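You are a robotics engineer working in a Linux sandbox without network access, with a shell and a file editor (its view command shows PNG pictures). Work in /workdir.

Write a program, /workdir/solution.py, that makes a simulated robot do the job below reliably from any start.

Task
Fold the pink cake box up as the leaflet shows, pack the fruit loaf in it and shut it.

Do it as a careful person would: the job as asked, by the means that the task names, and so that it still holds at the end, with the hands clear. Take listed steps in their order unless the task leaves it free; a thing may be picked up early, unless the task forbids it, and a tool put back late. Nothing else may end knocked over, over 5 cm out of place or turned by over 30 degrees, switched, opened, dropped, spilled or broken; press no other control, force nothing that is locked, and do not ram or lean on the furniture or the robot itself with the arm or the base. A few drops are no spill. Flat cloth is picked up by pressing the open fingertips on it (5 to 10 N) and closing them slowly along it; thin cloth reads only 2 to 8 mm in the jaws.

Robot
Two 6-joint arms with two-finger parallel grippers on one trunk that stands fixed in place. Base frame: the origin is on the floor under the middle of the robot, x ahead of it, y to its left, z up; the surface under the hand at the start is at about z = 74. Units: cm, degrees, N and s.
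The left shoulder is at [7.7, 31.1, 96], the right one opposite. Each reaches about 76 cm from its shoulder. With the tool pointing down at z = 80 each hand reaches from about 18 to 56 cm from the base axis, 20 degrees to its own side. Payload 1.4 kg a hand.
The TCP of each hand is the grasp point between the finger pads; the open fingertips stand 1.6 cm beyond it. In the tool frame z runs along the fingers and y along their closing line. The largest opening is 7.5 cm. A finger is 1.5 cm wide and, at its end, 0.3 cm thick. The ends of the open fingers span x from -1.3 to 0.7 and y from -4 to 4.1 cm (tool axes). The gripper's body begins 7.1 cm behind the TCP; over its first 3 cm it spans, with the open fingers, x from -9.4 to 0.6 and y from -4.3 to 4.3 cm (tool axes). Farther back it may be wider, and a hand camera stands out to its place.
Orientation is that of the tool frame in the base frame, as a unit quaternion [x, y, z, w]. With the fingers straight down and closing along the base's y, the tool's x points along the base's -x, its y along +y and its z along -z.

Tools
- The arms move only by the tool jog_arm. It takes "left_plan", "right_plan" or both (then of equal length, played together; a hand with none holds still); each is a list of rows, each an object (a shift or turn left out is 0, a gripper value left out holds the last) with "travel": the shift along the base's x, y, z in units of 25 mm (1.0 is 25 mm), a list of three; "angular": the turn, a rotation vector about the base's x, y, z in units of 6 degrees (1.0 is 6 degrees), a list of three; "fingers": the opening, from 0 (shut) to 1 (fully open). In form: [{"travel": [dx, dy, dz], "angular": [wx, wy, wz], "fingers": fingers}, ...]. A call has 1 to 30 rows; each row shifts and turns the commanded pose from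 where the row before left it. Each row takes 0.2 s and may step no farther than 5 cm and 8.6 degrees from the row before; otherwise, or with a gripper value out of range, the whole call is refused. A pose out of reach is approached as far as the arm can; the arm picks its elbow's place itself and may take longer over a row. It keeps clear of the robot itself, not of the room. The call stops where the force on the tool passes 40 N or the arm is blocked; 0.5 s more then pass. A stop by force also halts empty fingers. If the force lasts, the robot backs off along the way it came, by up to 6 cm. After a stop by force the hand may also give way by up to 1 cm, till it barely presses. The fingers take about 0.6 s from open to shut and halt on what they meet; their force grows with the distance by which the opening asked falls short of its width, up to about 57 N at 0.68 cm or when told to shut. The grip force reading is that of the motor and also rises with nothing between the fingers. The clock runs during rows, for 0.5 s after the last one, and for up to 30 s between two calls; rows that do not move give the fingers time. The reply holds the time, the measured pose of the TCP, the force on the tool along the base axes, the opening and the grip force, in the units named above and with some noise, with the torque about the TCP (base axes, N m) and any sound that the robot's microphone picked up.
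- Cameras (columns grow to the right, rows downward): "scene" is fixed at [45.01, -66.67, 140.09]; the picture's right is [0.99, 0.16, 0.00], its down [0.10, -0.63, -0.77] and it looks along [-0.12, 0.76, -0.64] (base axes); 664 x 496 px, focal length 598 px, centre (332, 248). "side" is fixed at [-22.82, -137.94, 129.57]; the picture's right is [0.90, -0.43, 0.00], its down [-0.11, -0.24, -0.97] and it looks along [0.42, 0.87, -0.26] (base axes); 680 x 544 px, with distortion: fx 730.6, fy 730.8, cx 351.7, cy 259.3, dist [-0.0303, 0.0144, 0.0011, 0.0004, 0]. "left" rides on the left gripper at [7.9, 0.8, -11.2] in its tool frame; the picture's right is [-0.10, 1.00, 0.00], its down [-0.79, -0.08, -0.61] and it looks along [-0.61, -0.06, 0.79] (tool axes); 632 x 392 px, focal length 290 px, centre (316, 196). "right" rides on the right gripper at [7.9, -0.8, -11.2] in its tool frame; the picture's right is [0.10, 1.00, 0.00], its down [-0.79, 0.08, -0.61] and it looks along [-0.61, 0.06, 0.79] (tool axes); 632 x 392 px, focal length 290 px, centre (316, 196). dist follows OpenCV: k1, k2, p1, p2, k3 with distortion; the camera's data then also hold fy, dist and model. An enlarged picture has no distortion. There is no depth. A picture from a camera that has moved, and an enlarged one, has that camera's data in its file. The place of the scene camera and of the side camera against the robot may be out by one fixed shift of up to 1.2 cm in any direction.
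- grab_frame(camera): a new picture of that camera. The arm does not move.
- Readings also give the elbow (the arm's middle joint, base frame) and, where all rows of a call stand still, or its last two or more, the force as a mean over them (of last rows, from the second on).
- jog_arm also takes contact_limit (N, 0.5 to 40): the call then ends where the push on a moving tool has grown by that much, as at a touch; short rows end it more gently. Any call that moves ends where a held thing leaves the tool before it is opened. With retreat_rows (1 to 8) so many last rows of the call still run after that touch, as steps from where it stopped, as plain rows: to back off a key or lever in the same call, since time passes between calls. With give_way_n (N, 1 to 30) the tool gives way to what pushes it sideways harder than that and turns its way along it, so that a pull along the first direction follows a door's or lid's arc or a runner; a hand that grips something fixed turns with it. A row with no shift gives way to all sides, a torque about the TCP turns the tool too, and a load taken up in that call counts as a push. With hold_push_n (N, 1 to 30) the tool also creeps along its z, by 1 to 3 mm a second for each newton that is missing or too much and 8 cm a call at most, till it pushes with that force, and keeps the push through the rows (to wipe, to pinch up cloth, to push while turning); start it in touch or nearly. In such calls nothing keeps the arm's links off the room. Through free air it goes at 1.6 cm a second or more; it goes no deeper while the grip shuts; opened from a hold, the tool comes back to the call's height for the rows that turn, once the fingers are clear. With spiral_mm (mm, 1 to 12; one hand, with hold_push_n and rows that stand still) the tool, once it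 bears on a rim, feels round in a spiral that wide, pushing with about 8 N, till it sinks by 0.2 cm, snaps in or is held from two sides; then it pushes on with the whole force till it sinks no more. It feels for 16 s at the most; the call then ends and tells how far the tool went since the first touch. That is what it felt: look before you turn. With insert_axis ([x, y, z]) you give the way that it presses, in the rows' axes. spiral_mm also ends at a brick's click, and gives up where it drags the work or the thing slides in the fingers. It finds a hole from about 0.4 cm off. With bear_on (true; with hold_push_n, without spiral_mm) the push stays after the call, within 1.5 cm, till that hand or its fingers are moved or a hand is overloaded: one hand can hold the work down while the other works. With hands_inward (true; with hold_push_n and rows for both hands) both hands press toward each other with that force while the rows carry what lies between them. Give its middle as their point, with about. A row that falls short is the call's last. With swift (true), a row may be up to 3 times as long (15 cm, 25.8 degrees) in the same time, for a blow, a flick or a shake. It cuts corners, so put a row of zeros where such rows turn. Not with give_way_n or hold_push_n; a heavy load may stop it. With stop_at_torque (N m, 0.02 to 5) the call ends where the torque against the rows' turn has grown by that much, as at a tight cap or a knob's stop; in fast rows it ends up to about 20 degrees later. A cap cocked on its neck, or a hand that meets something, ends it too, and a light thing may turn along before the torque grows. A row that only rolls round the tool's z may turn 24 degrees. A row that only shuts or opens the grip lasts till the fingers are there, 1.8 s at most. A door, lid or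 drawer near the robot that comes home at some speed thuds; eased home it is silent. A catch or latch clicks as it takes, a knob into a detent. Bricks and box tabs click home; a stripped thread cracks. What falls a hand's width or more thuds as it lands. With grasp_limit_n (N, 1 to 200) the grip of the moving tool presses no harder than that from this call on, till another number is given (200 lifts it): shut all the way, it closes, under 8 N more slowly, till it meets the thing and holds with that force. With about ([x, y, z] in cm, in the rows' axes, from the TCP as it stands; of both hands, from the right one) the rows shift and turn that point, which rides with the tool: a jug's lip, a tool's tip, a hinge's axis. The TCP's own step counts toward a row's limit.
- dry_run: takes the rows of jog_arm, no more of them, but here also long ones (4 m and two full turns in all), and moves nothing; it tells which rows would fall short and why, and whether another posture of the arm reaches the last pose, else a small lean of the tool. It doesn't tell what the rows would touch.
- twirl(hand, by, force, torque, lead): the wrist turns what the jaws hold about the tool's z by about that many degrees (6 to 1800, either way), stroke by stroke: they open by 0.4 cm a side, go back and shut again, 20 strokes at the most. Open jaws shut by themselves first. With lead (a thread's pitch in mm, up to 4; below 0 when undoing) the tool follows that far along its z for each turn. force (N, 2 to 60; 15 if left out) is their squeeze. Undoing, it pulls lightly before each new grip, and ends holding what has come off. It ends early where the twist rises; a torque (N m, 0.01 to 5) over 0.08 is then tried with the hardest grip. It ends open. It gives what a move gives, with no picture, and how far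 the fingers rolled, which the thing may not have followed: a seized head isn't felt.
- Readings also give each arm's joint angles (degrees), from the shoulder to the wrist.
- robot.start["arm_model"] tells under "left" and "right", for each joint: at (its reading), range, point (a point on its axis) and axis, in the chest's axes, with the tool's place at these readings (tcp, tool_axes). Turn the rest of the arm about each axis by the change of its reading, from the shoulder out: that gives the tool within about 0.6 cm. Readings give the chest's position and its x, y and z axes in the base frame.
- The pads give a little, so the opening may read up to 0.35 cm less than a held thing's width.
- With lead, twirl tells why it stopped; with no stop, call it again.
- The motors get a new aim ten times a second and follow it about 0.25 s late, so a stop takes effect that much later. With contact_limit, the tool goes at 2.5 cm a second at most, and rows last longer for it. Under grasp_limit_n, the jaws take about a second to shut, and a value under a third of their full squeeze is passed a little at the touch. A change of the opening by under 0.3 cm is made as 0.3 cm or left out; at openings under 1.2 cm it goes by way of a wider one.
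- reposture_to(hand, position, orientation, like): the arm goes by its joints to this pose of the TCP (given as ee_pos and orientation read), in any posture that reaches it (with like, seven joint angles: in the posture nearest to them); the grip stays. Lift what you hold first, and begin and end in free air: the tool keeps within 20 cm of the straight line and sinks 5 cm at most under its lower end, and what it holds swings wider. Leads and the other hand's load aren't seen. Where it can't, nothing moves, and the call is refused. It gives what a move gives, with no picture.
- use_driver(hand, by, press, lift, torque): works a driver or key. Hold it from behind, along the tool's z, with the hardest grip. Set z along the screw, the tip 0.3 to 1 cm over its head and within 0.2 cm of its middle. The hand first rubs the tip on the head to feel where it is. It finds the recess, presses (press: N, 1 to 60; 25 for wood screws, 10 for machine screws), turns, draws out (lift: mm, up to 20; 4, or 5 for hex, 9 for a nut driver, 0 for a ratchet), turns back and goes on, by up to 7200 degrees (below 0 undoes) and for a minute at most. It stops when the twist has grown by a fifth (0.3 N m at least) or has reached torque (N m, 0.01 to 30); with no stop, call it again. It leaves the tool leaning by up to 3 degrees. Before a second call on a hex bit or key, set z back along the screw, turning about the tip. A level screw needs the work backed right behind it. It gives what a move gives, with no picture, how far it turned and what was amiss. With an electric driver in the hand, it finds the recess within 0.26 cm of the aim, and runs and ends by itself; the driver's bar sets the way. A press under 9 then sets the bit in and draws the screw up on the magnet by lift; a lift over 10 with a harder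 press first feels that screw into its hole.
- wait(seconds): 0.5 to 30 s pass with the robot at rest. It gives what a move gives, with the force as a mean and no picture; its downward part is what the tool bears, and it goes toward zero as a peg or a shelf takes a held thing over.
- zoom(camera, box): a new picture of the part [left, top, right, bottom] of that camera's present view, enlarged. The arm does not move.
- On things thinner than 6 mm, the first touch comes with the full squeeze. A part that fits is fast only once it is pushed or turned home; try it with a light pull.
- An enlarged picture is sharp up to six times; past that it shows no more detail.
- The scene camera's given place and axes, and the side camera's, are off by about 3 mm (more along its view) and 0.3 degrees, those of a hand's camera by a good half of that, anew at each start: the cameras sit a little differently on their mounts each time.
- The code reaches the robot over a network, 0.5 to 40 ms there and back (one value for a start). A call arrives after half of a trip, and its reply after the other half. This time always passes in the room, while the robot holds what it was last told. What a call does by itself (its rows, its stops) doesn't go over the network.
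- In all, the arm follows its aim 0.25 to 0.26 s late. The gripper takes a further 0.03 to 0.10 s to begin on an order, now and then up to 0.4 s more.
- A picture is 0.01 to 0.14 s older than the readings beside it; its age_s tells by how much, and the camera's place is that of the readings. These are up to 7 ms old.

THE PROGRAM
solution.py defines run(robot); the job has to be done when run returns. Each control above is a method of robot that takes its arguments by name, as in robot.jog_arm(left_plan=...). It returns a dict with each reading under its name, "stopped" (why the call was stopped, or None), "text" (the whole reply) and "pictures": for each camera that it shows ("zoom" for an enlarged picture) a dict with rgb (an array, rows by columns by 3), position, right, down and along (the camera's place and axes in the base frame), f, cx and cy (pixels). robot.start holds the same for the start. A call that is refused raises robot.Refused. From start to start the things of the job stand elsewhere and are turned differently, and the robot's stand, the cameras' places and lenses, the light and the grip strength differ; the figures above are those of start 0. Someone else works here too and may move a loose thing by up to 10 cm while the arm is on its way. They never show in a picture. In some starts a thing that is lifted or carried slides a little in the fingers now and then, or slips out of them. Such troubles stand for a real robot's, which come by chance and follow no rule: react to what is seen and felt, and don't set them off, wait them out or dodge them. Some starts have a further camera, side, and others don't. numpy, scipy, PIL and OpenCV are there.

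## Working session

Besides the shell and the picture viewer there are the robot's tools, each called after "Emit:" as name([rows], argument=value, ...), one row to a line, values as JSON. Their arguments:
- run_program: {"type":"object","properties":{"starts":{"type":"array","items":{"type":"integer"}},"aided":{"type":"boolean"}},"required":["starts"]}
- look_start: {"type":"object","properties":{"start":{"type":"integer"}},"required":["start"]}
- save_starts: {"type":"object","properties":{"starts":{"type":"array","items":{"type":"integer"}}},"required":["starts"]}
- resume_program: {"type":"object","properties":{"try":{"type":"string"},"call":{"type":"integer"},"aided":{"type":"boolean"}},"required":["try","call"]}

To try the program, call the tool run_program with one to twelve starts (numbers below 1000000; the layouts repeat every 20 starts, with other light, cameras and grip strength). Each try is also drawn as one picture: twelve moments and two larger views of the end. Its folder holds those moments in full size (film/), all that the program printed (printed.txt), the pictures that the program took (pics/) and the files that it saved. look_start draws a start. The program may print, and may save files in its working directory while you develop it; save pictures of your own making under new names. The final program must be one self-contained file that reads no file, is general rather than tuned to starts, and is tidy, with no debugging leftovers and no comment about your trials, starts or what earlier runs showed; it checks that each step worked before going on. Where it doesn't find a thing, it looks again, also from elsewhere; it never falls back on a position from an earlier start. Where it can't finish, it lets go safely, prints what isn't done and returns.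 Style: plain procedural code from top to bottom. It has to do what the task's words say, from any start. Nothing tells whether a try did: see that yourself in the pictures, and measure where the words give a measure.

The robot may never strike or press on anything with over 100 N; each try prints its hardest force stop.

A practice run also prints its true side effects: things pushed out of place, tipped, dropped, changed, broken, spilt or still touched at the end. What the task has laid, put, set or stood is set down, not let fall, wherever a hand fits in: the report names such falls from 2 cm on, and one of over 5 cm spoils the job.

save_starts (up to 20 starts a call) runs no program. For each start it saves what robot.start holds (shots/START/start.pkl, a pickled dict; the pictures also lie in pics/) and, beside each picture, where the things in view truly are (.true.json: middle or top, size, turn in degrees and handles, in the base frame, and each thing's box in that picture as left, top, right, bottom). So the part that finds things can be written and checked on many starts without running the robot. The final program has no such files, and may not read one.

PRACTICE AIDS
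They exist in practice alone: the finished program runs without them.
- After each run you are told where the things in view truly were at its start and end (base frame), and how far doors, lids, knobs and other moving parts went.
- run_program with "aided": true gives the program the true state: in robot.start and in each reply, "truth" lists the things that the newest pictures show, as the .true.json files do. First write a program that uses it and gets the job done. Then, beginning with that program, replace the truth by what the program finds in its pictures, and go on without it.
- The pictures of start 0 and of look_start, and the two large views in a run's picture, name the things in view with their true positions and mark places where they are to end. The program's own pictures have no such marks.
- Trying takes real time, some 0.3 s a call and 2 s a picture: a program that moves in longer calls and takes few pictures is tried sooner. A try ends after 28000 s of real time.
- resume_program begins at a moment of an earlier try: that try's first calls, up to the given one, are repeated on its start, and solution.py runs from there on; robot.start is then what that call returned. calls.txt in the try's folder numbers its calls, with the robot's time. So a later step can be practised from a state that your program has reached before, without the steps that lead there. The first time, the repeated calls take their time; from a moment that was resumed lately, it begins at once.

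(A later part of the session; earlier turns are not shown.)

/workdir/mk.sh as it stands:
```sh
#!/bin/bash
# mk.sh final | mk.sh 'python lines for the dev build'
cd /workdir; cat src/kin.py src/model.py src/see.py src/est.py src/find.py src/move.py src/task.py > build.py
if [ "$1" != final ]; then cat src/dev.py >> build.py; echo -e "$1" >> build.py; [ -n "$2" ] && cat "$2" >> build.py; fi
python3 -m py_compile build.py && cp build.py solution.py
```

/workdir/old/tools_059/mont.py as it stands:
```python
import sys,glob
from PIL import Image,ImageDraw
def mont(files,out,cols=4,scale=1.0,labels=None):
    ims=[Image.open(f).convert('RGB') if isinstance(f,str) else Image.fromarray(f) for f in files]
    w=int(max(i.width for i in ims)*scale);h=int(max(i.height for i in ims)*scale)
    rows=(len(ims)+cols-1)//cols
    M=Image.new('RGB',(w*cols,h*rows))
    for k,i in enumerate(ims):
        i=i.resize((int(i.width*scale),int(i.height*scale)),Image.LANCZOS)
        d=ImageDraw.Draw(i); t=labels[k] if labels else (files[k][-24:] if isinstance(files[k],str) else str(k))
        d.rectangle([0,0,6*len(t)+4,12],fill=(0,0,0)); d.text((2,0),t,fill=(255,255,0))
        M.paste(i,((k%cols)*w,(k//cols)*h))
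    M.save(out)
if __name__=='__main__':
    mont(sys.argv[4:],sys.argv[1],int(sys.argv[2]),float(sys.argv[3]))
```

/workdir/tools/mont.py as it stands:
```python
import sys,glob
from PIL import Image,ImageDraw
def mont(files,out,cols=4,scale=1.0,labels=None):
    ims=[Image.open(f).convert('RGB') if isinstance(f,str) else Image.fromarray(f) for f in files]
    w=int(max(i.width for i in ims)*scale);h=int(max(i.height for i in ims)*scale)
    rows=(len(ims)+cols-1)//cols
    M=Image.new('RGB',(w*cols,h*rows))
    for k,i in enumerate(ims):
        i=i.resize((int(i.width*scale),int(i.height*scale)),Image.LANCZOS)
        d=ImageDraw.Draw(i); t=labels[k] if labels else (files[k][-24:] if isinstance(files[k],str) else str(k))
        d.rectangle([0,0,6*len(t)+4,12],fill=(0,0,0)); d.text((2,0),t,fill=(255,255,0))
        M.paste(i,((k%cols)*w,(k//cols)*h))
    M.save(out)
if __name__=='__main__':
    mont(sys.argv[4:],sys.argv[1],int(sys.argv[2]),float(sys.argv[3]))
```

```bash
cd /workdir && sed -n 40,62p runs/116_start136/calls.txt | tr '\n' ';'; echo; sed -n 240,262p runs/116_start133/calls.txt | tr '\n' ';'; echo; sed -n 12,23p runs/116_start131/calls.txt | tr '\n' ';'; echo; sed -n 322,341p runs/117_start148/calls.txt | tr '\n' ';'; ls runs/116_start136/pics | grep png | sed -n 8,30p | tr '\n' ' '
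```

```text
40 46.5 s jog_arm;41 51.1 s jog_arm;42 53.5 s jog_arm;43 54.9 s jog_arm;44 58.5 s jog_arm;45 58.5 s grab_frame;46 58.5 s grab_frame;47 58.5 s grab_frame;48 58.6 s grab_frame;49 62.1 s jog_arm;50 65.2 s jog_arm;51 66.8 s jog_arm;52 68.7 s jog_arm;53 73.2 s jog_arm;54 73.9 s jog_arm;55 75.9 s jog_arm;56 77.0 s jog_arm;57 78.1 s jog_arm;58 79.5 s jog_arm;59 80.8 s jog_arm;60 81.5 s reposture_to;61 82.6 s jog_arm;62 83.7 s jog_arm;
240 427.2 s jog_arm;241 428.5 s jog_arm;242 428.6 s grab_frame;243 429.8 s jog_arm;244 431.8 s jog_arm;245 434.4 s jog_arm;246 435.3 s jog_arm;247 436.4 s jog_arm;248 438.6 s jog_arm;249 440.7 s jog_arm;250 441.6 s jog_arm;251 442.6 s jog_arm;252 443.5 s jog_arm;253 444.8 s jog_arm;254 446.9 s jog_arm;255 448.1 s jog_arm;256 449.7 s jog_arm;257 450.8 s jog_arm;258 452.0 s jog_arm;259 453.3 s jog_arm;260 454.0 s reposture_to;261 455.2 s jog_arm;262 456.3 s jog_arm;
12 13.0 s jog_arm;13 13.1 s grab_frame;14 14.2 s jog_arm;15 15.2 s jog_arm;16 16.1 s jog_arm;17 17.1 s jog_arm;18 24.3 s jog_arm;19 25.0 s jog_arm;20 26.6 s jog_arm;21 27.3 s reposture_to;22 28.5 s jog_arm;23 29.6 s jog_arm;
322 560.6 s jog_arm;323 560.6 s grab_frame;324 560.6 s grab_frame;325 563.0 s jog_arm;326 564.7 s jog_arm;327 570.7 s jog_arm;328 579.2 s wait;329 582.1 s jog_arm;330 582.8 s jog_arm;331 584.2 s jog_arm;332 585.9 s jog_arm;333 587.0 s jog_arm;334 591.2 s jog_arm;335 591.2 s grab_frame;336 591.2 s grab_frame;337 593.6 s jog_arm;338 595.1 s jog_arm;339 595.9 s reposture_to;340 597.0 s jog_arm;341 598.1 s jog_arm;011_right.png 013_scene.png 014_right.png 015_side.png 020_right.png 023_right.png 025_right.png 039_right.png 053_scene.png 054_right.png 055_left.png 056_side.png 081_scene.png 082_right.png 083_left.png 084_side.png 096_scene.png 097_right.png 098_left.png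 099_side.png 110_scene.png 111_right.png 112_left.png 
```

```bash
cd /workdir && cat > /tmp/stub2.py <<'EOF'
def run(robot):
    print('\n'.join(l for l in robot.start['text'].split('\n') if not l.startswith(('truth','[','{',' ','chest'))))
    for c in ('right','left','scene'): robot.grab_frame(camera=c)
EOF
cp /tmp/stub2.py solution.py
```

```text
(no output)
```

Emit:
resume_program(try="116_start136", call=53)

```text
start 136: the program ran to its end; ended at 73 s after 3 calls; force stops 1, the hardest at 40 N; side effects: cake box back is still touched; picture: runs/122_start136/film.png
truly, at the start (base frame, cm): pink cake box middle [28.7, 17.2, 74.1], turned -23.0 degrees; fruit loaf middle [34.6, -8.3, 75.5], turned -3.0 degrees; pink cake box inside top [28.7, 17.4, 74.3], turned -23.0 degrees; pink cake box back wall middle [31.8, 24.4, 74.1], turned to -0.0 degrees (shut 90.0, open 0.0); pink cake box lid middle [34.6, 31.1, 74.1], turned to -0.0 degrees (shut 90.0, open 0.0); pink cake box left back ear middle [22.3, 28.4, 74.1], turned to 0.0 degrees (shut 90.0, open 0.0); pink cake box left lid wing middle [26.5, 34.9, 74.1], turned to 0.0 degrees (shut 90.0, open 0.0); pink cake box right back ear middle [41.2, 20.3, 74.1], turned to 0.0 degrees (shut 90.0, open 0.0); pink cake box left side middle [19.2, 21.3, 74.1], turned to -0.0 degrees (shut 90.0, open 0.0); pink cake box right lid wing middle [43.0, 27.8, 74.1], turned to 0.0 degrees (shut 90.0, open 0.0); pink cake box lid flap middle [37.4, 37.4, 74.1], turned to -0.0 degrees (shut 90.0, open 0.0); pink cake box right side middle [38.1, 13.2, 74.1], turned to -0.0 degrees (shut 90.0, open 0.0); pink cake box front wall middle [25.6, 10.1, 74.1], turned to -0.0 degrees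 (shut 90.0, open 0.0); pink cake box left front ear middle [16.1, 14.2, 74.1], turned to -0.0 degrees (shut 90.0, open 0.0); pink cake box wall top middle [24.4, 7.3, 74.1], turned to -0.0 degrees (shut 90.0, open 0.0); pink cake box right front ear middle [35.0, 6.0, 74.1], turned to -0.0 degrees (shut 90.0, open 0.0)
truly, at the end (base frame, cm): pink cake box middle [36.4, 0.1, 74.2], turned -57.0 degrees; fruit loaf middle [50.6, -25.6, 75.5], turned -4.0 degrees; pink cake box inside top [36.5, 0.1, 74.3], turned -57.0 degrees; pink cake box back wall middle [42.9, 4.4, 74.1], turned to 0.0 degrees (shut 90.0, open 0.0); pink cake box right front ear middle [35.5, -12.8, 74.2], turned to 0.0 degrees (shut 90.0, open 0.0); pink cake box lid middle [49.0, 8.4, 74.2], turned to 0.0 degrees (shut 90.0, open 0.0); pink cake box inner wall middle [24.9, -7.5, 74.2], turned to 0.0 degrees (shut 90.0, open 0.0); pink cake box wall top middle [27.3, -5.9, 74.1], turned to 0.0 degrees (shut 90.0, open 0.0); pink cake box left back ear middle [37.2, 12.9, 74.2], turned to 0.2 degrees (shut 90.0, open 0.0); pink cake box front wall middle [29.8, -4.3, 74.2], turned to -0.0 degrees (shut 90.0, open 0.0); pink cake box right back ear middle [48.5, -4.3, 74.2], turned to 0.2 degrees (shut 90.0, open 0.0); pink cake box left lid wing middle [44.2, 16.0, 74.2], turned to 0.0 degrees (shut 90.0, open 0.0); pink cake box left side middle [30.7, 8.7, 74.2], turned to 0.0 degrees (shut 90.0, open 0.0); pink cake box right side middle [42.0, -8.6, 74.2], turned to 0.0 degrees (shut 90.0, open 0.0); pink cake box right lid wing middle [54.1, 1.0, 74.2], turned to 0.1 degrees (shut 90.0, open 0.0); pink cake box lid flap middle [54.7, 12.1, 74.2], turned to 0.0 degrees (shut 90.0, open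 0.0)
truly, parts that move: pink cake box back wall turns from 90 (shut) to 0 (open) degrees: -0 at the start, -0 to -0 on the way, 0 at the end; pink cake box lid turns from 90 (shut) to 0 (open) degrees: -0 at the start, -0 to 0.1 on the way, 0 at the end; pink cake box left back ear turns from 90 (shut) to 0 (open) degrees: 0 at the start, 0 to 0.2 on the way, 0.2 at the end; pink cake box left lid wing turns from 90 (shut) to 0 (open) degrees: 0 at the start, 0 to 0 on the way, 0 at the end; pink cake box right back ear turns from 90 (shut) to 0 (open) degrees: 0 at the start, 0 to 0.2 on the way, 0.2 at the end; pink cake box left side turns from 90 (shut) to 0 (open) degrees: -0 at the start, -0 to -0 on the way, 0 at the end; pink cake box right lid wing turns from 90 (shut) to 0 (open) degrees: 0 at the start, 0 to 0.1 on the way, 0.1 at the end; pink cake box lid flap turns from 90 (shut) to 0 (open) degrees: -0 at the start, -0 to -0 on the way, 0 at the end
clock: 73.2
left_ee_pos: [41.74, 3.93, 76.13]
left_orientation: [0.179, 0.982, -0.025, 0.053]
left_force: [5.5, -4.4, 2.9]
left_torque: [0.08, 0.01, -0.01]
left_width: 0.0
left_gripper_force: 40.2
left_joint angles: [34.6, 53.2, 0.0, 77.3, 42.9, 89.8, 14.0]
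left_elbow: [25.0, 16.79, 111.8]
right_ee_pos: [30.35, -14.08, 75.7]
right_orientation: [-0.037, 0.999, -0.02, -0.021]
right_force: [-1.2, -1.2, 1.1]
right_torque: [-0.04, -0.06, 0.01]
right_width: 0.0
right_gripper_force: 0.0
right_joint angles: [29.9, 34.5, 0.0, 115.6, 33.1, 90.9, 25.7]
right_elbow: [20.69, -21.49, 117.71]
left joints allow a turn about the tool's z of: [80.0, -100.0]
right joints allow a turn about the tool's z of: [90.0, -150.0]
stops so far: 1, the hardest at 40 N
stopped in row 20 (right hand): the force on the tool passed its limit at 40 N (the readings are from after the stop); the commanded pose is now the measured one
```

```bash
cd /workdir && python3 tools/mont.py v/a.png 3 0.8 runs/122_start136/pics/*.png; ls runs/122_start136/pics
```

```text
066_right.json
066_right.png
067_left.json
067_left.png
068_scene.json
068_scene.png
```

```bash
cd /workdir && ./mk.sh final && md5sum solution.py && cp solution.py old/solution_123.py && cp -r src old/src_123 && sed -n '/^def holding_loaf/,/^def park_loaf/p' solution.py && python3 -m pyflakes solution.py 2>&1 | head; grep -n -E "DEV|pickle|open\(|imwrite|truth" solution.py | head
```

```text
ec26f2d2907f86d28576a6959e613c89  solution.py
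def holding_loaf():
    S['loaded'] = 3 < opening('right') < 5.8
    require(S['loaded'], 'the loaf is not in the fingers')


def loaf_between_fingers():
    """Where the crust shows in the middle fifth of the right hand's picture."""
    return np.array_split(loaf_top(grab('right')), 5, axis=1)[2] > 0


def loaf_seat():
    """What share of the loaf's top still shows where it did when it was gripped."""
    holding_loaf()
    return (loaf_between_fingers() & S['as gripped']).sum() / max(S['as gripped'].sum(), 1)


def put_loaf(T, width):
    holding_loaf()
    move({'right': T}, 5, free=True)
    grip(4, right=width, grasp_limit_n=200)
    S['loaded'] = False
    move({'right': raised(T, 8)}, 7, free=True)


def lift_loaf_over(T):
    """Takes the loaf up, higher than the walls, and across till it is above a pose."""
    here, above = S['aim']['right'], raised(T, OVER_WALLS)
    move({'right': [raised(here, above[2, 3] - here[2, 3]), above]}, 8, free=True)


def put_loaf_back():
    """Sets the loaf down where it last was low over the table. If it has swung round in the fingers and hangs,
    its lower end is set on the table first and it is drawn level."""
    T = S['resting place']
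    if np.linalg.norm(S['aim']['right'][:3, 3] - T[:3, 3]) > 3:
        if loaf_seat() < SWUNG:
            arc = [raised(pose(p=[*(-back * T[:2, 0]), 0]) @ T, dz) for back, dz in ((8.5, 5), (4, 4.8), (1.5, 3))]
            lift_loaf_over(arc[0])
            move({'right': arc}, 5, free=True)
        else:
            lift_loaf_over(T)
    put_loaf(raised(T, 0.1), 7.5)


def park_loaf():
python3.13: No module named pyflakes
```

Emit:
run_program(starts=[150,151,152,153,154,155,156,157,158,159,160,161])

```text
start 150: the program ran to its end; ended at 800 s after 500 calls; force stops 0; side effects: none; picture: runs/123_start150/film.png
truly, at the start (base frame, cm): pink cake box middle [42.2, 12.0, 74.1], turned -116.0 degrees; fruit loaf middle [39.1, -9.3, 75.5], turned -171.0 degrees; pink cake box inside top [42.4, 12.0, 74.3], turned -116.0 degrees; pink cake box left front ear middle [39.7, 24.7, 74.1], turned to -0.0 degrees (shut 90.0, open 0.0); pink cake box wall top middle [32.5, 16.7, 74.1], turned to -0.0 degrees (shut 90.0, open 0.0); pink cake box inner wall middle [29.8, 18.0, 74.1], turned to 0.0 degrees (shut 90.0, open 0.0); pink cake box front wall middle [35.2, 15.4, 74.1], turned to -0.0 degrees (shut 90.0, open 0.0); pink cake box left side middle [46.7, 21.3, 74.1], turned to -0.0 degrees (shut 90.0, open 0.0); pink cake box left back ear middle [53.7, 17.9, 74.1], turned to 0.0 degrees (shut 90.0, open 0.0); pink cake box right front ear middle [30.7, 6.1, 74.1], turned to -0.0 degrees (shut 90.0, open 0.0); pink cake box back wall middle [49.3, 8.6, 74.1], turned to -0.0 degrees (shut 90.0, open 0.0); pink cake box right side middle [37.7, 2.8, 74.1], turned to -0.0 degrees (shut 90.0, open 0.0); pink cake box right back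 ear middle [44.7, -0.6, 74.1], turned to 0.0 degrees (shut 90.0, open 0.0); pink cake box left lid wing middle [60.0, 13.5, 74.1], turned to 0.0 degrees (shut 90.0, open 0.0); pink cake box lid middle [55.8, 5.5, 74.1], turned to -0.0 degrees (shut 90.0, open 0.0); pink cake box right lid wing middle [52.1, -2.7, 74.1], turned to 0.0 degrees (shut 90.0, open 0.0)
truly, at the end (base frame, cm): pink cake box middle [32.9, -2.1, 74.1], turned -4.0 degrees; fruit loaf middle [32.8, -1.9, 75.8], turned 177.0 degrees; pink cake box wall top middle [32.6, -6.9, 79.5], turned to 87.8 degrees (shut 90.0, open 0.0); pink cake box front wall middle [32.5, -7.3, 76.8], turned to 89.5 degrees (shut 90.0, open 0.0); pink cake box inner wall middle [32.6, -6.6, 76.9], turned to 91.4 degrees (shut 90.0, open 0.0); pink cake box lid flap middle [32.6, -6.1, 77.1], turned to 86.5 degrees (shut 90.0, open 0.0); pink cake box left side middle [25.2, -1.6, 76.8], turned to 89.7 degrees (shut 90.0, open 0.0); pink cake box lid middle [32.9, -1.4, 79.4], turned to 93.2 degrees (shut 90.0, open 0.0); pink cake box left lid wing middle [25.7, -1.1, 77.6], turned to 89.9 degrees (shut 90.0, open 0.0); pink cake box right side middle [40.5, -2.6, 76.8], turned to 89.7 degrees (shut 90.0, open 0.0); pink cake box left back ear middle [28.5, 3.1, 76.8], turned to 89.5 degrees (shut 90.0, open 0.0); pink cake box back wall middle [33.3, 3.2, 76.8], turned to 87.7 degrees (shut 90.0, open 0.0); pink cake box right back ear middle [37.9, 2.4, 76.8], turned to 89.5 degrees (shut 90.0, open 0.0)
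truly, parts that move: pink cake box left front ear turns from 90 (shut) to 0 (open) degrees: -0 at the start, -20.8 to 149.1 on the way, 89.6 at the end; pink cake box wall top turns from 90 (shut) to 0 (open) degrees: -0 at the start, -0 to 97.4 on the way, 87.8 at the end; pink cake box inner wall turns from 90 (shut) to 0 (open) degrees: 0 at the start, 0 to 101.5 on the way, 91.4 at the end; pink cake box front wall turns from 90 (shut) to 0 (open) degrees: -0 at the start, -0.2 to 90.6 on the way, 89.5 at the end; pink cake box left side turns from 90 (shut) to 0 (open) degrees: -0 at the start, -0 to 143.7 on the way, 89.7 at the end; pink cake box left back ear turns from 90 (shut) to 0 (open) degrees: 0 at the start, -20.7 to 151.9 on the way, 89.5 at the end; pink cake box right front ear turns from 90 (shut) to 0 (open) degrees: -0 at the start, -26 to 149.2 on the way, 89.6 at the end; pink cake box back wall turns from 90 (shut) to 0 (open) degrees: -0 at the start, -0.4 to 90.5 on the way, 87.7 at the end
The box is folded, packed and shut.

start 151: the program ran to its end; ended at 739 s after 461 calls; force stops 0; side effects: none; picture: runs/123_start151/film.png
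truly, at the start (base frame, cm): pink cake box middle [35.8, 15.4, 74.1], turned -114.0 degrees; fruit loaf middle [37.1, -12.5, 75.5], turned -129.0 degrees; pink cake box inside top [36.0, 15.3, 74.3], turned -114.0 degrees; pink cake box left front ear middle [33.0, 27.9, 74.1], turned to -0.0 degrees (shut 90.0, open 0.0); pink cake box front wall middle [28.7, 18.6, 74.1], turned to -0.0 degrees (shut 90.0, open 0.0); pink cake box wall top middle [26.0, 19.8, 74.1], turned to -0.0 degrees (shut 90.0, open 0.0); pink cake box left side middle [40.1, 24.8, 74.1], turned to -0.0 degrees (shut 90.0, open 0.0); pink cake box inner wall middle [23.3, 21.0, 74.1], turned to -0.0 degrees (shut 90.0, open 0.0); pink cake box right side middle [31.6, 6.0, 74.1], turned to -0.0 degrees (shut 90.0, open 0.0); pink cake box right front ear middle [24.5, 9.2, 74.1], turned to -0.0 degrees (shut 90.0, open 0.0); pink cake box right back ear middle [38.6, 2.8, 74.1], turned to 0.0 degrees (shut 90.0, open 0.0); pink cake box left back ear middle [47.1, 21.6, 74.1], turned to 0.0 degrees (shut 90.0, open 0.0); pink cake box back wall middle [43.0, 12.1, 74.1], turned to -0.0 degrees (shut 90.0, open 0.0); pink cake box right lid wing middle [46.1, 0.8, 74.1], turned to 0.0 degrees (shut 90.0, open 0.0); pink cake box left lid wing middle [53.5, 17.2, 74.1], turned to 0.0 degrees (shut 90.0, open 0.0); pink cake box lid middle [49.6, 9.1, 74.1], turned to -0.0 degrees (shut 90.0, open 0.0)
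truly, at the end (base frame, cm): pink cake box middle [31.7, -1.7, 74.1], turned -4.0 degrees; fruit loaf middle [32.1, -1.8, 75.8], turned 177.0 degrees; pink cake box inside top [31.7, -1.5, 74.3], turned -4.0 degrees; pink cake box wall top middle [31.4, -6.5, 79.4], turned to 90.6 degrees (shut 90.0, open 0.0); pink cake box front wall middle [31.4, -6.8, 76.8], turned to 89.5 degrees (shut 90.0, open 0.0); pink cake box inner wall middle [31.4, -6.1, 76.8], turned to 88.6 degrees (shut 90.0, open 0.0); pink cake box lid flap middle [31.5, -5.7, 77.1], turned to 86.2 degrees (shut 90.0, open 0.0); pink cake box left side middle [24.1, -1.2, 76.8], turned to 89.9 degrees (shut 90.0, open 0.0); pink cake box lid middle [31.8, -1.0, 79.3], turned to 93.6 degrees (shut 90.0, open 0.0); pink cake box left lid wing middle [24.6, -0.7, 77.5], turned to 90.7 degrees (shut 90.0, open 0.0); pink cake box right side middle [39.4, -2.2, 76.8], turned to 89.9 degrees (shut 90.0, open 0.0); pink cake box right lid wing middle [38.9, -1.6, 77.5], turned to 91.8 degrees (shut 90.0, open 0.0); pink cake box left back ear middle [27.3, 3.5, 76.8], turned to 89.5 degrees (shut 90.0, open 0.0); pink cake box back wall middle [32.1, 3.6, 76.8], turned to 87.7 degrees (shut 90.0, open 0.0); pink cake box right back ear middle [36.7, 2.9, 76.8], turned to 89.5 degrees (shut 90.0, open 0.0)
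truly, parts that move: pink cake box left front ear turns from 90 (shut) to 0 (open) degrees: -0 at the start, -23.6 to 144.7 on the way, 89.6 at the end; pink cake box front wall turns from 90 (shut) to 0 (open) degrees: -0 at the start, -0.7 to 90.6 on the way, 89.5 at the end; pink cake box wall top turns from 90 (shut) to 0 (open) degrees: -0 at the start, -0 to 97.6 on the way, 90.6 at the end; pink cake box left side turns from 90 (shut) to 0 (open) degrees: -0 at the start, -0 to 144.7 on the way, 89.9 at the end; pink cake box inner wall turns from 90 (shut) to 0 (open) degrees: -0 at the start, -0 to 110.3 on the way, 88.6 at the end; pink cake box right side turns from 90 (shut) to 0 (open) degrees: -0 at the start, -0 to 145.3 on the way, 89.9 at the end; pink cake box right front ear turns from 90 (shut) to 0 (open) degrees: -0 at the start, -25.2 to 149.2 on the way, 89.6 at the end; pink cake box right back ear turns from 90 (shut) to 0 (open) degrees: 0 at the start, -25.2 to 152.1 on the way, 89.5 at the end
The box is folded, packed and shut.

start 152: the program ran to its end; ended at 727 s after 448 calls; force stops 0; side effects: none; picture: runs/123_start152/film.png
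truly, at the start (base frame, cm): pink cake box middle [33.1, 9.8, 74.1], turned -123.0 degrees; fruit loaf middle [35.7, -21.8, 75.5], turned -139.0 degrees; pink cake box inside top [33.2, 9.7, 74.3], turned -123.0 degrees; pink cake box right lid wing middle [41.1, -6.1, 74.1], turned to 0.0 degrees (shut 90.0, open 0.0); pink cake box front wall middle [26.5, 14.0, 74.1], turned to -0.0 degrees (shut 90.0, open 0.0); pink cake box right back ear middle [34.0, -3.1, 74.1], turned to 0.0 degrees (shut 90.0, open 0.0); pink cake box wall top middle [24.0, 15.6, 74.1], turned to -0.0 degrees (shut 90.0, open 0.0); pink cake box left side middle [38.7, 18.4, 74.1], turned to -0.0 degrees (shut 90.0, open 0.0); pink cake box left front ear middle [32.2, 22.6, 74.1], turned to -0.0 degrees (shut 90.0, open 0.0); pink cake box inner wall middle [21.5, 17.2, 74.1], turned to -0.0 degrees (shut 90.0, open 0.0); pink cake box back wall middle [39.7, 5.5, 74.1], turned to -0.0 degrees (shut 90.0, open 0.0); pink cake box right side middle [27.5, 1.1, 74.1], turned to -0.0 degrees (shut 90.0, open 0.0); pink cake box right front ear middle [21.0, 5.3, 74.1], turned to -0.0 degrees (shut 90.0, open 0.0); pink cake box left back ear middle [45.2, 14.2, 74.1], turned to 0.0 degrees (shut 90.0, open 0.0); pink cake box lid middle [45.8, 1.6, 74.1], turned to -0.0 degrees (shut 90.0, open 0.0); pink cake box lid flap middle [51.5, -2.2, 74.1], turned to -0.0 degrees (shut 90.0, open 0.0)
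truly, at the end (base frame, cm): pink cake box middle [33.5, -2.2, 74.1], turned -3.0 degrees; pink cake box front wall middle [33.3, -7.3, 76.8], turned to 89.5 degrees (shut 90.0, open 0.0); pink cake box wall top middle [33.3, -7.0, 79.5], turned to 84.5 degrees (shut 90.0, open 0.0); pink cake box inner wall middle [33.3, -6.6, 76.9], turned to 94.7 degrees (shut 90.0, open 0.0); pink cake box lid flap middle [33.3, -6.2, 77.1], turned to 86.3 degrees (shut 90.0, open 0.0); pink cake box left side middle [25.9, -1.8, 76.8], turned to 89.7 degrees (shut 90.0, open 0.0); pink cake box lid middle [33.6, -1.4, 79.4], turned to 93.4 degrees (shut 90.0, open 0.0); pink cake box left lid wing middle [26.4, -1.3, 77.6], turned to 91.0 degrees (shut 90.0, open 0.0); pink cake box right side middle [41.2, -2.5, 76.8], turned to 89.7 degrees (shut 90.0, open 0.0); pink cake box left back ear middle [29.0, 2.9, 76.8], turned to 89.5 degrees (shut 90.0, open 0.0); pink cake box back wall middle [33.8, 3.1, 76.8], turned to 87.7 degrees (shut 90.0, open 0.0); pink cake box right back ear middle [38.5, 2.5, 76.8], turned to 89.5 degrees (shut 90.0, open 0.0)
truly, parts that move: pink cake box right lid wing turns from 90 (shut) to 0 (open) degrees: 0 at the start, 0 to 157.2 on the way, 91.8 at the end; pink cake box front wall turns from 90 (shut) to 0 (open) degrees: -0 at the start, -0.2 to 91.1 on the way, 89.5 at the end; pink cake box right back ear turns from 90 (shut) to 0 (open) degrees: 0 at the start, -21.6 to 149 on the way, 89.5 at the end; pink cake box wall top turns from 90 (shut) to 0 (open) degrees: -0 at the start, -0 to 97.4 on the way, 84.5 at the end; pink cake box left side turns from 90 (shut) to 0 (open) degrees: -0 at the start, -0 to 143.8 on the way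, 89.7 at the end; pink cake box left front ear turns from 90 (shut) to 0 (open) degrees: -0 at the start, -21.1 to 148.3 on the way, 89.6 at the end; pink cake box inner wall turns from 90 (shut) to 0 (open) degrees: -0 at the start, -0 to 108 on the way, 94.7 at the end; pink cake box back wall turns from 90 (shut) to 0 (open) degrees: -0 at the start, -0.2 to 90.5 on the way, 87.7 at the end
The box is folded, packed and shut.

start 153: the program ran to its end; ended at 792 s after 490 calls; force stops 0; side effects: none; picture: runs/123_start153/film.png
truly, at the start (base frame, cm): pink cake box middle [40.8, 23.2, 74.1], turned 28.0 degrees; fruit loaf middle [42.0, -4.2, 75.5], turned -97.0 degrees; pink cake box inside top [40.7, 23.4, 74.3], turned 28.0 degrees; pink cake box left lid wing middle [25.6, 32.5, 74.1], turned to 0.0 degrees (shut 90.0, open 0.0); pink cake box left back ear middle [28.1, 25.2, 74.1], turned to 0.0 degrees (shut 90.0, open 0.0); pink cake box lid middle [33.6, 36.5, 74.1], turned to -0.0 degrees (shut 90.0, open 0.0); pink cake box back wall middle [37.1, 30.1, 74.1], turned to -0.0 degrees (shut 90.0, open 0.0); pink cake box left side middle [31.8, 18.3, 74.1], turned to -0.0 degrees (shut 90.0, open 0.0); pink cake box lid flap middle [30.4, 42.5, 74.1], turned to -0.0 degrees (shut 90.0, open 0.0); pink cake box right lid wing middle [41.4, 41.0, 74.1], turned to 0.0 degrees (shut 90.0, open 0.0); pink cake box left front ear middle [35.5, 11.5, 74.1], turned to -0.0 degrees (shut 90.0, open 0.0); pink cake box right back ear middle [46.2, 35.0, 74.1], turned to 0.0 degrees (shut 90.0, open 0.0); pink cake box front wall middle [44.6, 16.4, 74.1], turned to -0.0 degrees (shut 90.0, open 0.0); pink cake box right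 side middle [49.9, 28.2, 74.1], turned to -0.0 degrees (shut 90.0, open 0.0); pink cake box wall top middle [46.0, 13.7, 74.1], turned to -0.0 degrees (shut 90.0, open 0.0); pink cake box inner wall middle [47.4, 11.1, 74.1], turned to 0.0 degrees (shut 90.0, open 0.0)
truly, at the end (base frame, cm): pink cake box middle [33.9, -2.4, 74.1], turned -3.0 degrees; fruit loaf middle [33.4, -2.1, 75.8], turned 176.0 degrees; pink cake box wall top middle [33.6, -7.2, 79.5], turned to 87.7 degrees (shut 90.0, open 0.0); pink cake box front wall middle [33.6, -7.5, 76.8], turned to 89.5 degrees (shut 90.0, open 0.0); pink cake box inner wall middle [33.7, -6.8, 76.9], turned to 91.6 degrees (shut 90.0, open 0.0); pink cake box lid flap middle [33.7, -6.3, 77.9], turned to 90.7 degrees (shut 90.0, open 0.0); pink cake box left side middle [26.3, -1.9, 76.8], turned to 90.0 degrees (shut 90.0, open 0.0); pink cake box left lid wing middle [26.8, -1.5, 78.0], turned to 91.9 degrees (shut 90.0, open 0.0); pink cake box lid middle [34.0, -1.6, 79.8], turned to 88.5 degrees (shut 90.0, open 0.0); pink cake box right lid wing middle [41.1, -2.4, 78.0], turned to 92.5 degrees (shut 90.0, open 0.0); pink cake box right side middle [41.6, -2.8, 76.8], turned to 89.8 degrees (shut 90.0, open 0.0); pink cake box left back ear middle [29.5, 2.8, 76.8], turned to 89.6 degrees (shut 90.0, open 0.0); pink cake box back wall middle [34.2, 2.9, 76.8], turned to 87.3 degrees (shut 90.0, open 0.0); pink cake box right back ear middle [38.9, 2.2, 76.8], turned to 89.4 degrees (shut 90.0, open 0.0)
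truly, parts that move: pink cake box left lid wing turns from 90 (shut) to 0 (open) degrees: 0 at the start, 0 to 154.7 on the way, 91.9 at the end; pink cake box left back ear turns from 90 (shut) to 0 (open) degrees: 0 at the start, -24.4 to 161.6 on the way, 89.6 at the end; pink cake box lid turns from 90 (shut) to 0 (open) degrees: -0 at the start, -1.4 to 93.5 on the way, 88.5 at the end; pink cake box back wall turns from 90 (shut) to 0 (open) degrees: -0 at the start, -0.6 to 90.6 on the way, 87.3 at the end; pink cake box left side turns from 90 (shut) to 0 (open) degrees: -0 at the start, -0 to 145.1 on the way, 90 at the end; pink cake box lid flap turns from 90 (shut) to 0 (open) degrees: -0 at the start, -18.7 to 130.2 on the way, 90.7 at the end; pink cake box right lid wing turns from 90 (shut) to 0 (open) degrees: 0 at the start, 0 to 157.1 on the way, 92.5 at the end; pink cake box left front ear turns from 90 (shut) to 0 (open) degrees: -0 at the start, -24.5 to 148.3 on the way, 89.6 at the end
The box is folded, packed and shut.

start 154: the program ran to its end; ended at 749 s after 466 calls; force stops 0; side effects: none; picture: runs/123_start154/film.png
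truly, at the start (base frame, cm): pink cake box middle [36.1, 15.7, 74.1], turned -2.0 degrees; fruit loaf middle [31.9, -8.1, 75.5], turned 22.0 degrees; pink cake box inside top [36.1, 15.9, 74.3], turned -2.0 degrees; pink cake box inner wall middle [35.6, 2.0, 74.1], turned to 0.0 degrees (shut 90.0, open 0.0); pink cake box left back ear middle [26.1, 23.9, 74.1], turned to 0.0 degrees (shut 90.0, open 0.0); pink cake box back wall middle [36.4, 23.5, 74.1], turned to -0.0 degrees (shut 90.0, open 0.0); pink cake box left lid wing middle [27.7, 31.4, 74.1], turned to 0.0 degrees (shut 90.0, open 0.0); pink cake box wall top middle [35.7, 4.9, 74.1], turned to -0.0 degrees (shut 90.0, open 0.0); pink cake box left front ear middle [25.5, 8.4, 74.1], turned to -0.0 degrees (shut 90.0, open 0.0); pink cake box lid middle [36.7, 30.8, 74.1], turned to -0.0 degrees (shut 90.0, open 0.0); pink cake box left side middle [25.8, 16.1, 74.1], turned to -0.0 degrees (shut 90.0, open 0.0); pink cake box front wall middle [35.8, 7.9, 74.1], turned to -0.0 degrees (shut 90.0, open 0.0); pink cake box lid flap middle [36.9, 37.7, 74.1], turned to -0.0 degrees (shut 90.0, open 0.0); pink cake box right lid wing middle [45.7, 30.7, 74.1], turned to 0.0 degrees (shut 90.0, open 0.0); pink cake box right back ear middle [46.7, 23.1, 74.1], turned to 0.0 degrees (shut 90.0, open 0.0); pink cake box right side middle [46.4, 15.3, 74.1], turned to -0.0 degrees (shut 90.0, open 0.0)
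truly, at the end (base frame, cm): pink cake box middle [33.4, -2.9, 74.1], turned -7.0 degrees; fruit loaf middle [33.9, -2.7, 75.8], turned -4.0 degrees; pink cake box inside top [33.4, -2.7, 74.3], turned -7.0 degrees; pink cake box front wall middle [32.8, -8.0, 76.8], turned to 89.5 degrees (shut 90.0, open 0.0); pink cake box wall top middle [32.8, -7.7, 79.5], turned to 88.4 degrees (shut 90.0, open 0.0); pink cake box inner wall middle [32.9, -7.3, 76.8], turned to 90.8 degrees (shut 90.0, open 0.0); pink cake box lid flap middle [32.9, -6.8, 77.1], turned to 86.5 degrees (shut 90.0, open 0.0); pink cake box left side middle [25.8, -1.9, 76.8], turned to 89.7 degrees (shut 90.0, open 0.0); pink cake box lid middle [33.5, -2.2, 79.4], turned to 93.3 degrees (shut 90.0, open 0.0); pink cake box left lid wing middle [26.4, -1.5, 77.6], turned to 92.2 degrees (shut 90.0, open 0.0); pink cake box right side middle [41.0, -3.8, 76.8], turned to 89.7 degrees (shut 90.0, open 0.0); pink cake box right lid wing middle [40.5, -3.2, 77.6], turned to 92.4 degrees (shut 90.0, open 0.0); pink cake box left back ear middle [29.3, 2.5, 76.8], turned to 89.6 degrees (shut 90.0, open 0.0); pink cake box back wall middle [34.1, 2.4, 76.8], turned to 87.7 degrees (shut 90.0, open 0.0); pink cake box right back ear middle [38.7, 1.4, 76.8], turned to 89.5 degrees (shut 90.0, open 0.0)
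truly, parts that move: pink cake box inner wall turns from 90 (shut) to 0 (open) degrees: 0 at the start, 0 to 99.9 on the way, 90.8 at the end; pink cake box left back ear turns from 90 (shut) to 0 (open) degrees: 0 at the start, -22 to 158.4 on the way, 89.6 at the end; pink cake box back wall turns from 90 (shut) to 0 (open) degrees: -0 at the start, -0.2 to 90.5 on the way, 87.7 at the end; pink cake box left lid wing turns from 90 (shut) to 0 (open) degrees: 0 at the start, 0 to 155.6 on the way, 92.2 at the end; pink cake box wall top turns from 90 (shut) to 0 (open) degrees: -0 at the start, -0 to 97.5 on the way, 88.4 at the end; pink cake box left front ear turns from 90 (shut) to 0 (open) degrees: -0 at the start, -22.1 to 149.4 on the way, 89.6 at the end; pink cake box lid turns from 90 (shut) to 0 (open) degrees: -0 at the start, -1.8 to 93.6 on the way, 93.3 at the end; pink cake box left side turns from 90 (shut) to 0 (open) degrees: -0 at the start, -0 to 144.1 on the way, 89.7 at the end
The box is folded, packed and shut.

start 155: the program ran to its end; ended at 757 s after 475 calls; force stops 0; side effects: none; picture: runs/123_start155/film.png
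truly, at the start (base frame, cm): pink cake box middle [30.6, 15.3, 74.1], turned -166.0 degrees; fruit loaf middle [34.6, -16.1, 75.5], turned -110.0 degrees; pink cake box inside top [30.7, 15.1, 74.3], turned -166.0 degrees; pink cake box right lid wing middle [25.6, -1.8, 74.1], turned to 0.0 degrees (shut 90.0, open 0.0); pink cake box wall top middle [28.0, 25.8, 74.1], turned to -0.0 degrees (shut 90.0, open 0.0); pink cake box front wall middle [28.8, 22.9, 74.1], turned to -0.0 degrees (shut 90.0, open 0.0); pink cake box inner wall middle [27.3, 28.7, 74.1], turned to 0.0 degrees (shut 90.0, open 0.0); pink cake box lid middle [34.3, 0.6, 74.1], turned to -0.0 degrees (shut 90.0, open 0.0); pink cake box right back ear middle [22.5, 5.3, 74.1], turned to 0.0 degrees (shut 90.0, open 0.0); pink cake box left front ear middle [38.8, 25.3, 74.1], turned to -0.0 degrees (shut 90.0, open 0.0); pink cake box lid flap middle [35.9, -6.0, 74.1], turned to -0.0 degrees (shut 90.0, open 0.0); pink cake box back wall middle [32.5, 7.7, 74.1], turned to -0.0 degrees (shut 90.0, open 0.0); pink cake box right front ear middle [18.8, 20.3, 74.1], turned to -0.0 degrees (shut 90.0, open 0.0); pink cake box left side middle [40.6, 17.8, 74.1], turned to -0.0 degrees (shut 90.0, open 0.0); pink cake box right side middle [20.6, 12.8, 74.1], turned to -0.0 degrees (shut 90.0, open 0.0); pink cake box left lid wing middle [43.1, 2.5, 74.1], turned to 0.0 degrees (shut 90.0, open 0.0)
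truly, at the end (base frame, cm): pink cake box middle [33.0, -1.8, 74.1], turned -2.0 degrees; fruit loaf middle [32.7, -1.7, 75.8], turned 177.0 degrees; pink cake box inside top [33.0, -1.6, 74.3], turned -2.0 degrees; pink cake box front wall middle [32.8, -6.9, 76.8], turned to 89.5 degrees (shut 90.0, open 0.0); pink cake box wall top middle [32.8, -6.6, 79.5], turned to 81.5 degrees (shut 90.0, open 0.0); pink cake box inner wall middle [32.8, -6.2, 76.9], turned to 97.7 degrees (shut 90.0, open 0.0); pink cake box lid flap middle [32.8, -5.8, 77.0], turned to 85.9 degrees (shut 90.0, open 0.0); pink cake box left side middle [25.3, -1.5, 76.8], turned to 90.0 degrees (shut 90.0, open 0.0); pink cake box lid middle [33.0, -1.0, 79.3], turned to 93.9 degrees (shut 90.0, open 0.0); pink cake box left lid wing middle [25.8, -1.0, 77.5], turned to 91.0 degrees (shut 90.0, open 0.0); pink cake box right side middle [40.6, -2.0, 76.8], turned to 89.9 degrees (shut 90.0, open 0.0); pink cake box right lid wing middle [40.1, -1.5, 77.5], turned to 91.6 degrees (shut 90.0, open 0.0); pink cake box left back ear middle [28.4, 3.3, 76.8], turned to 89.5 degrees (shut 90.0, open 0.0); pink cake box back wall middle [33.2, 3.5, 76.8], turned to 87.7 degrees (shut 90.0, open 0.0); pink cake box right back ear middle [37.9, 2.9, 76.8], turned to 89.5 degrees (shut 90.0, open 0.0)
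truly, parts that move: pink cake box right lid wing turns from 90 (shut) to 0 (open) degrees: 0 at the start, 0 to 156.6 on the way, 91.6 at the end; pink cake box wall top turns from 90 (shut) to 0 (open) degrees: -0 at the start, -0.1 to 97.6 on the way, 81.5 at the end; pink cake box front wall turns from 90 (shut) to 0 (open) degrees: -0 at the start, -0.5 to 90.6 on the way, 89.5 at the end; pink cake box inner wall turns from 90 (shut) to 0 (open) degrees: 0 at the start, 0 to 108.2 on the way, 97.7 at the end; pink cake box lid turns from 90 (shut) to 0 (open) degrees: -0 at the start, -1.3 to 94.4 on the way, 93.9 at the end; pink cake box right back ear turns from 90 (shut) to 0 (open) degrees: 0 at the start, -26 to 152 on the way, 89.5 at the end; pink cake box left front ear turns from 90 (shut) to 0 (open) degrees: -0 at the start, -26.8 to 147.8 on the way, 89.6 at the end; pink cake box lid flap turns from 90 (shut) to 0 (open) degrees: -0 at the start, -17 to 114.5 on the way, 85.9 at the end
The box is folded, packed and shut.

start 156: the program ran to its end; ended at 1005 s after 591 calls; force stops 0; side effects: none; picture: runs/123_start156/film.png
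truly, at the start (base frame, cm): pink cake box middle [28.7, 17.2, 74.1], turned -23.0 degrees; fruit loaf middle [34.6, -8.3, 75.5], turned -3.0 degrees; pink cake box inside top [28.7, 17.4, 74.3], turned -23.0 degrees; pink cake box lid middle [34.6, 31.1, 74.1], turned to -0.0 degrees (shut 90.0, open 0.0); pink cake box right lid wing middle [43.0, 27.8, 74.1], turned to 0.0 degrees (shut 90.0, open 0.0); pink cake box back wall middle [31.8, 24.4, 74.1], turned to -0.0 degrees (shut 90.0, open 0.0); pink cake box lid flap middle [37.4, 37.4, 74.1], turned to -0.0 degrees (shut 90.0, open 0.0); pink cake box right back ear middle [41.2, 20.3, 74.1], turned to 0.0 degrees (shut 90.0, open 0.0); pink cake box left lid wing middle [26.5, 34.9, 74.1], turned to 0.0 degrees (shut 90.0, open 0.0); pink cake box right front ear middle [35.0, 6.0, 74.1], turned to -0.0 degrees (shut 90.0, open 0.0); pink cake box left back ear middle [22.3, 28.4, 74.1], turned to 0.0 degrees (shut 90.0, open 0.0); pink cake box inner wall middle [23.2, 4.6, 74.1], turned to 0.0 degrees (shut 90.0, open 0.0); pink cake box wall top middle [24.4, 7.3, 74.1], turned to -0.0 degrees (shut 90.0, open 0.0); pink cake box right side middle [38.1, 13.2, 74.1], turned to -0.0 degrees (shut 90.0, open 0.0); pink cake box front wall middle [25.6, 10.1, 74.1], turned to -0.0 degrees (shut 90.0, open 0.0); pink cake box left side middle [19.2, 21.3, 74.1], turned to -0.0 degrees (shut 90.0, open 0.0)
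truly, at the end (base frame, cm): pink cake box middle [34.2, -10.4, 74.1], turned -3.0 degrees; fruit loaf middle [33.9, -8.5, 75.8], turned -3.0 degrees; pink cake box inside top [34.2, -10.2, 74.3], turned -3.0 degrees; pink cake box lid flap middle [34.7, -0.8, 87.6], turned to 70.1 degrees (shut 90.0, open 0.0); pink cake box left lid wing middle [27.5, -1.3, 82.5], turned to 91.3 degrees (shut 90.0, open 0.0); pink cake box wall top middle [34.0, -15.2, 79.5], turned to 87.6 degrees (shut 90.0, open 0.0); pink cake box lid middle [34.8, 0.0, 81.9], turned to 40.4 degrees (shut 90.0, open 0.0); pink cake box front wall middle [34.0, -15.6, 76.8], turned to 89.5 degrees (shut 90.0, open 0.0); pink cake box inner wall middle [34.0, -14.8, 76.9], turned to 91.6 degrees (shut 90.0, open 0.0); pink cake box right lid wing middle [41.8, -2.0, 82.5], turned to 92.4 degrees (shut 90.0, open 0.0); pink cake box left side middle [26.5, -10.0, 76.8], turned to 89.1 degrees (shut 90.0, open 0.0); pink cake box right side middle [41.9, -10.8, 76.8], turned to 89.6 degrees (shut 90.0, open 0.0); pink cake box left back ear middle [29.7, -5.4, 76.8], turned to 92.0 degrees (shut 90.0, open 0.0); pink cake box back wall middle [34.6, -3.1, 75.8], turned to 36.9 degrees (shut 90.0, open 0.0); pink cake box right back ear middle [39.2, -5.7, 76.8], turned to 87.9 degrees (shut 90.0, open 0.0)
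truly, parts that move: pink cake box lid turns from 90 (shut) to 0 (open) degrees: -0 at the start, -3.8 to 71.5 on the way, 40.4 at the end; pink cake box right lid wing turns from 90 (shut) to 0 (open) degrees: 0 at the start, 0 to 157.2 on the way, 92.4 at the end; pink cake box back wall turns from 90 (shut) to 0 (open) degrees: -0 at the start, -0.5 to 90.5 on the way, 36.9 at the end; pink cake box lid flap turns from 90 (shut) to 0 (open) degrees: -0 at the start, -18.5 to 119.8 on the way, 70.1 at the end; pink cake box right back ear turns from 90 (shut) to 0 (open) degrees: 0 at the start, -27.9 to 148.3 on the way, 87.9 at the end; pink cake box left lid wing turns from 90 (shut) to 0 (open) degrees: 0 at the start, 0 to 155.3 on the way, 91.3 at the end; pink cake box right front ear turns from 90 (shut) to 0 (open) degrees: -0 at the start, -27.9 to 145.5 on the way, 89.6 at the end; pink cake box left back ear turns from 90 (shut) to 0 (open) degrees: 0 at the start, -26.8 to 155.5 on the way, 92 at the end
Could not shut the lid: the lid has sprung open, and its wings now catch on the back ears. Not done: shut the lid.

start 157: the program ran to its end; ended at 703 s after 448 calls; force stops 0; side effects: none; picture: runs/123_start157/film.png
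truly, at the start (base frame, cm): pink cake box middle [37.4, 1.9, 74.1], turned -100.0 degrees; fruit loaf middle [40.1, -21.6, 75.5], turned -105.0 degrees; pink cake box inside top [37.5, 1.9, 74.3], turned -100.0 degrees; pink cake box wall top middle [26.7, 3.8, 74.1], turned to -0.0 degrees (shut 90.0, open 0.0); pink cake box front wall middle [29.7, 3.3, 74.1], turned to -0.0 degrees (shut 90.0, open 0.0); pink cake box inner wall middle [23.8, 4.3, 74.1], turned to -0.0 degrees (shut 90.0, open 0.0); pink cake box left front ear middle [31.6, 13.4, 74.1], turned to -0.0 degrees (shut 90.0, open 0.0); pink cake box right front ear middle [27.9, -6.9, 74.1], turned to -0.0 degrees (shut 90.0, open 0.0); pink cake box left side middle [39.2, 12.1, 74.1], turned to -0.0 degrees (shut 90.0, open 0.0); pink cake box right side middle [35.6, -8.2, 74.1], turned to -0.0 degrees (shut 90.0, open 0.0); pink cake box back wall middle [45.1, 0.5, 74.1], turned to -0.0 degrees (shut 90.0, open 0.0); pink cake box left back ear middle [46.8, 10.7, 74.1], turned to 0.0 degrees (shut 90.0, open 0.0); pink cake box right back ear middle [43.2, -9.6, 74.1], turned to 0.0 degrees (shut 90.0, open 0.0); pink cake box lid middle [52.3, -0.8, 74.1], turned to -0.0 degrees (shut 90.0, open 0.0); pink cake box left lid wing middle [54.1, 8.1, 74.1], turned to 0.0 degrees (shut 90.0, open 0.0); pink cake box right lid wing middle [50.9, -9.7, 74.1], turned to 0.0 degrees (shut 90.0, open 0.0)
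truly, at the end (base frame, cm): pink cake box middle [32.2, -2.8, 74.1], turned -5.0 degrees; fruit loaf middle [32.0, -2.9, 75.8], turned 176.0 degrees; pink cake box front wall middle [31.7, -8.0, 76.8], turned to 89.5 degrees (shut 90.0, open 0.0); pink cake box wall top middle [31.7, -7.7, 79.5], turned to 88.0 degrees (shut 90.0, open 0.0); pink cake box inner wall middle [31.8, -7.3, 76.9], turned to 91.3 degrees (shut 90.0, open 0.0); pink cake box lid flap middle [31.8, -6.8, 77.1], turned to 86.2 degrees (shut 90.0, open 0.0); pink cake box left side middle [24.5, -2.2, 76.8], turned to 89.9 degrees (shut 90.0, open 0.0); pink cake box lid middle [32.2, -2.1, 79.3], turned to 93.5 degrees (shut 90.0, open 0.0); pink cake box left lid wing middle [25.1, -1.7, 77.5], turned to 90.9 degrees (shut 90.0, open 0.0); pink cake box right side middle [39.8, -3.5, 76.8], turned to 89.9 degrees (shut 90.0, open 0.0); pink cake box right lid wing middle [39.3, -2.9, 77.5], turned to 91.5 degrees (shut 90.0, open 0.0); pink cake box left back ear middle [27.9, 2.4, 76.8], turned to 89.5 degrees (shut 90.0, open 0.0); pink cake box back wall middle [32.6, 2.4, 76.8], turned to 87.7 degrees (shut 90.0, open 0.0); pink cake box right back ear middle [37.3, 1.6, 76.8], turned to 89.5 degrees (shut 90.0, open 0.0)
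truly, parts that move: pink cake box wall top turns from 90 (shut) to 0 (open) degrees: -0 at the start, -0 to 98.7 on the way, 88 at the end; pink cake box front wall turns from 90 (shut) to 0 (open) degrees: -0 at the start, -0.8 to 90.8 on the way, 89.5 at the end; pink cake box inner wall turns from 90 (shut) to 0 (open) degrees: -0 at the start, -0 to 107.7 on the way, 91.3 at the end; pink cake box left front ear turns from 90 (shut) to 0 (open) degrees: -0 at the start, -22.2 to 145.2 on the way, 89.6 at the end; pink cake box right front ear turns from 90 (shut) to 0 (open) degrees: -0 at the start, -27.9 to 149 on the way, 89.6 at the end; pink cake box left side turns from 90 (shut) to 0 (open) degrees: -0 at the start, -0 to 144.2 on the way, 89.9 at the end; pink cake box right side turns from 90 (shut) to 0 (open) degrees: -0 at the start, -0 to 146.9 on the way, 89.9 at the end; pink cake box back wall turns from 90 (shut) to 0 (open) degrees: -0 at the start, -1 to 90.5 on the way, 87.7 at the end
The box is folded, packed and shut.

start 158: the program ran to its end; ended at 782 s after 485 calls; force stops 0; side effects: none; picture: runs/123_start158/film.png
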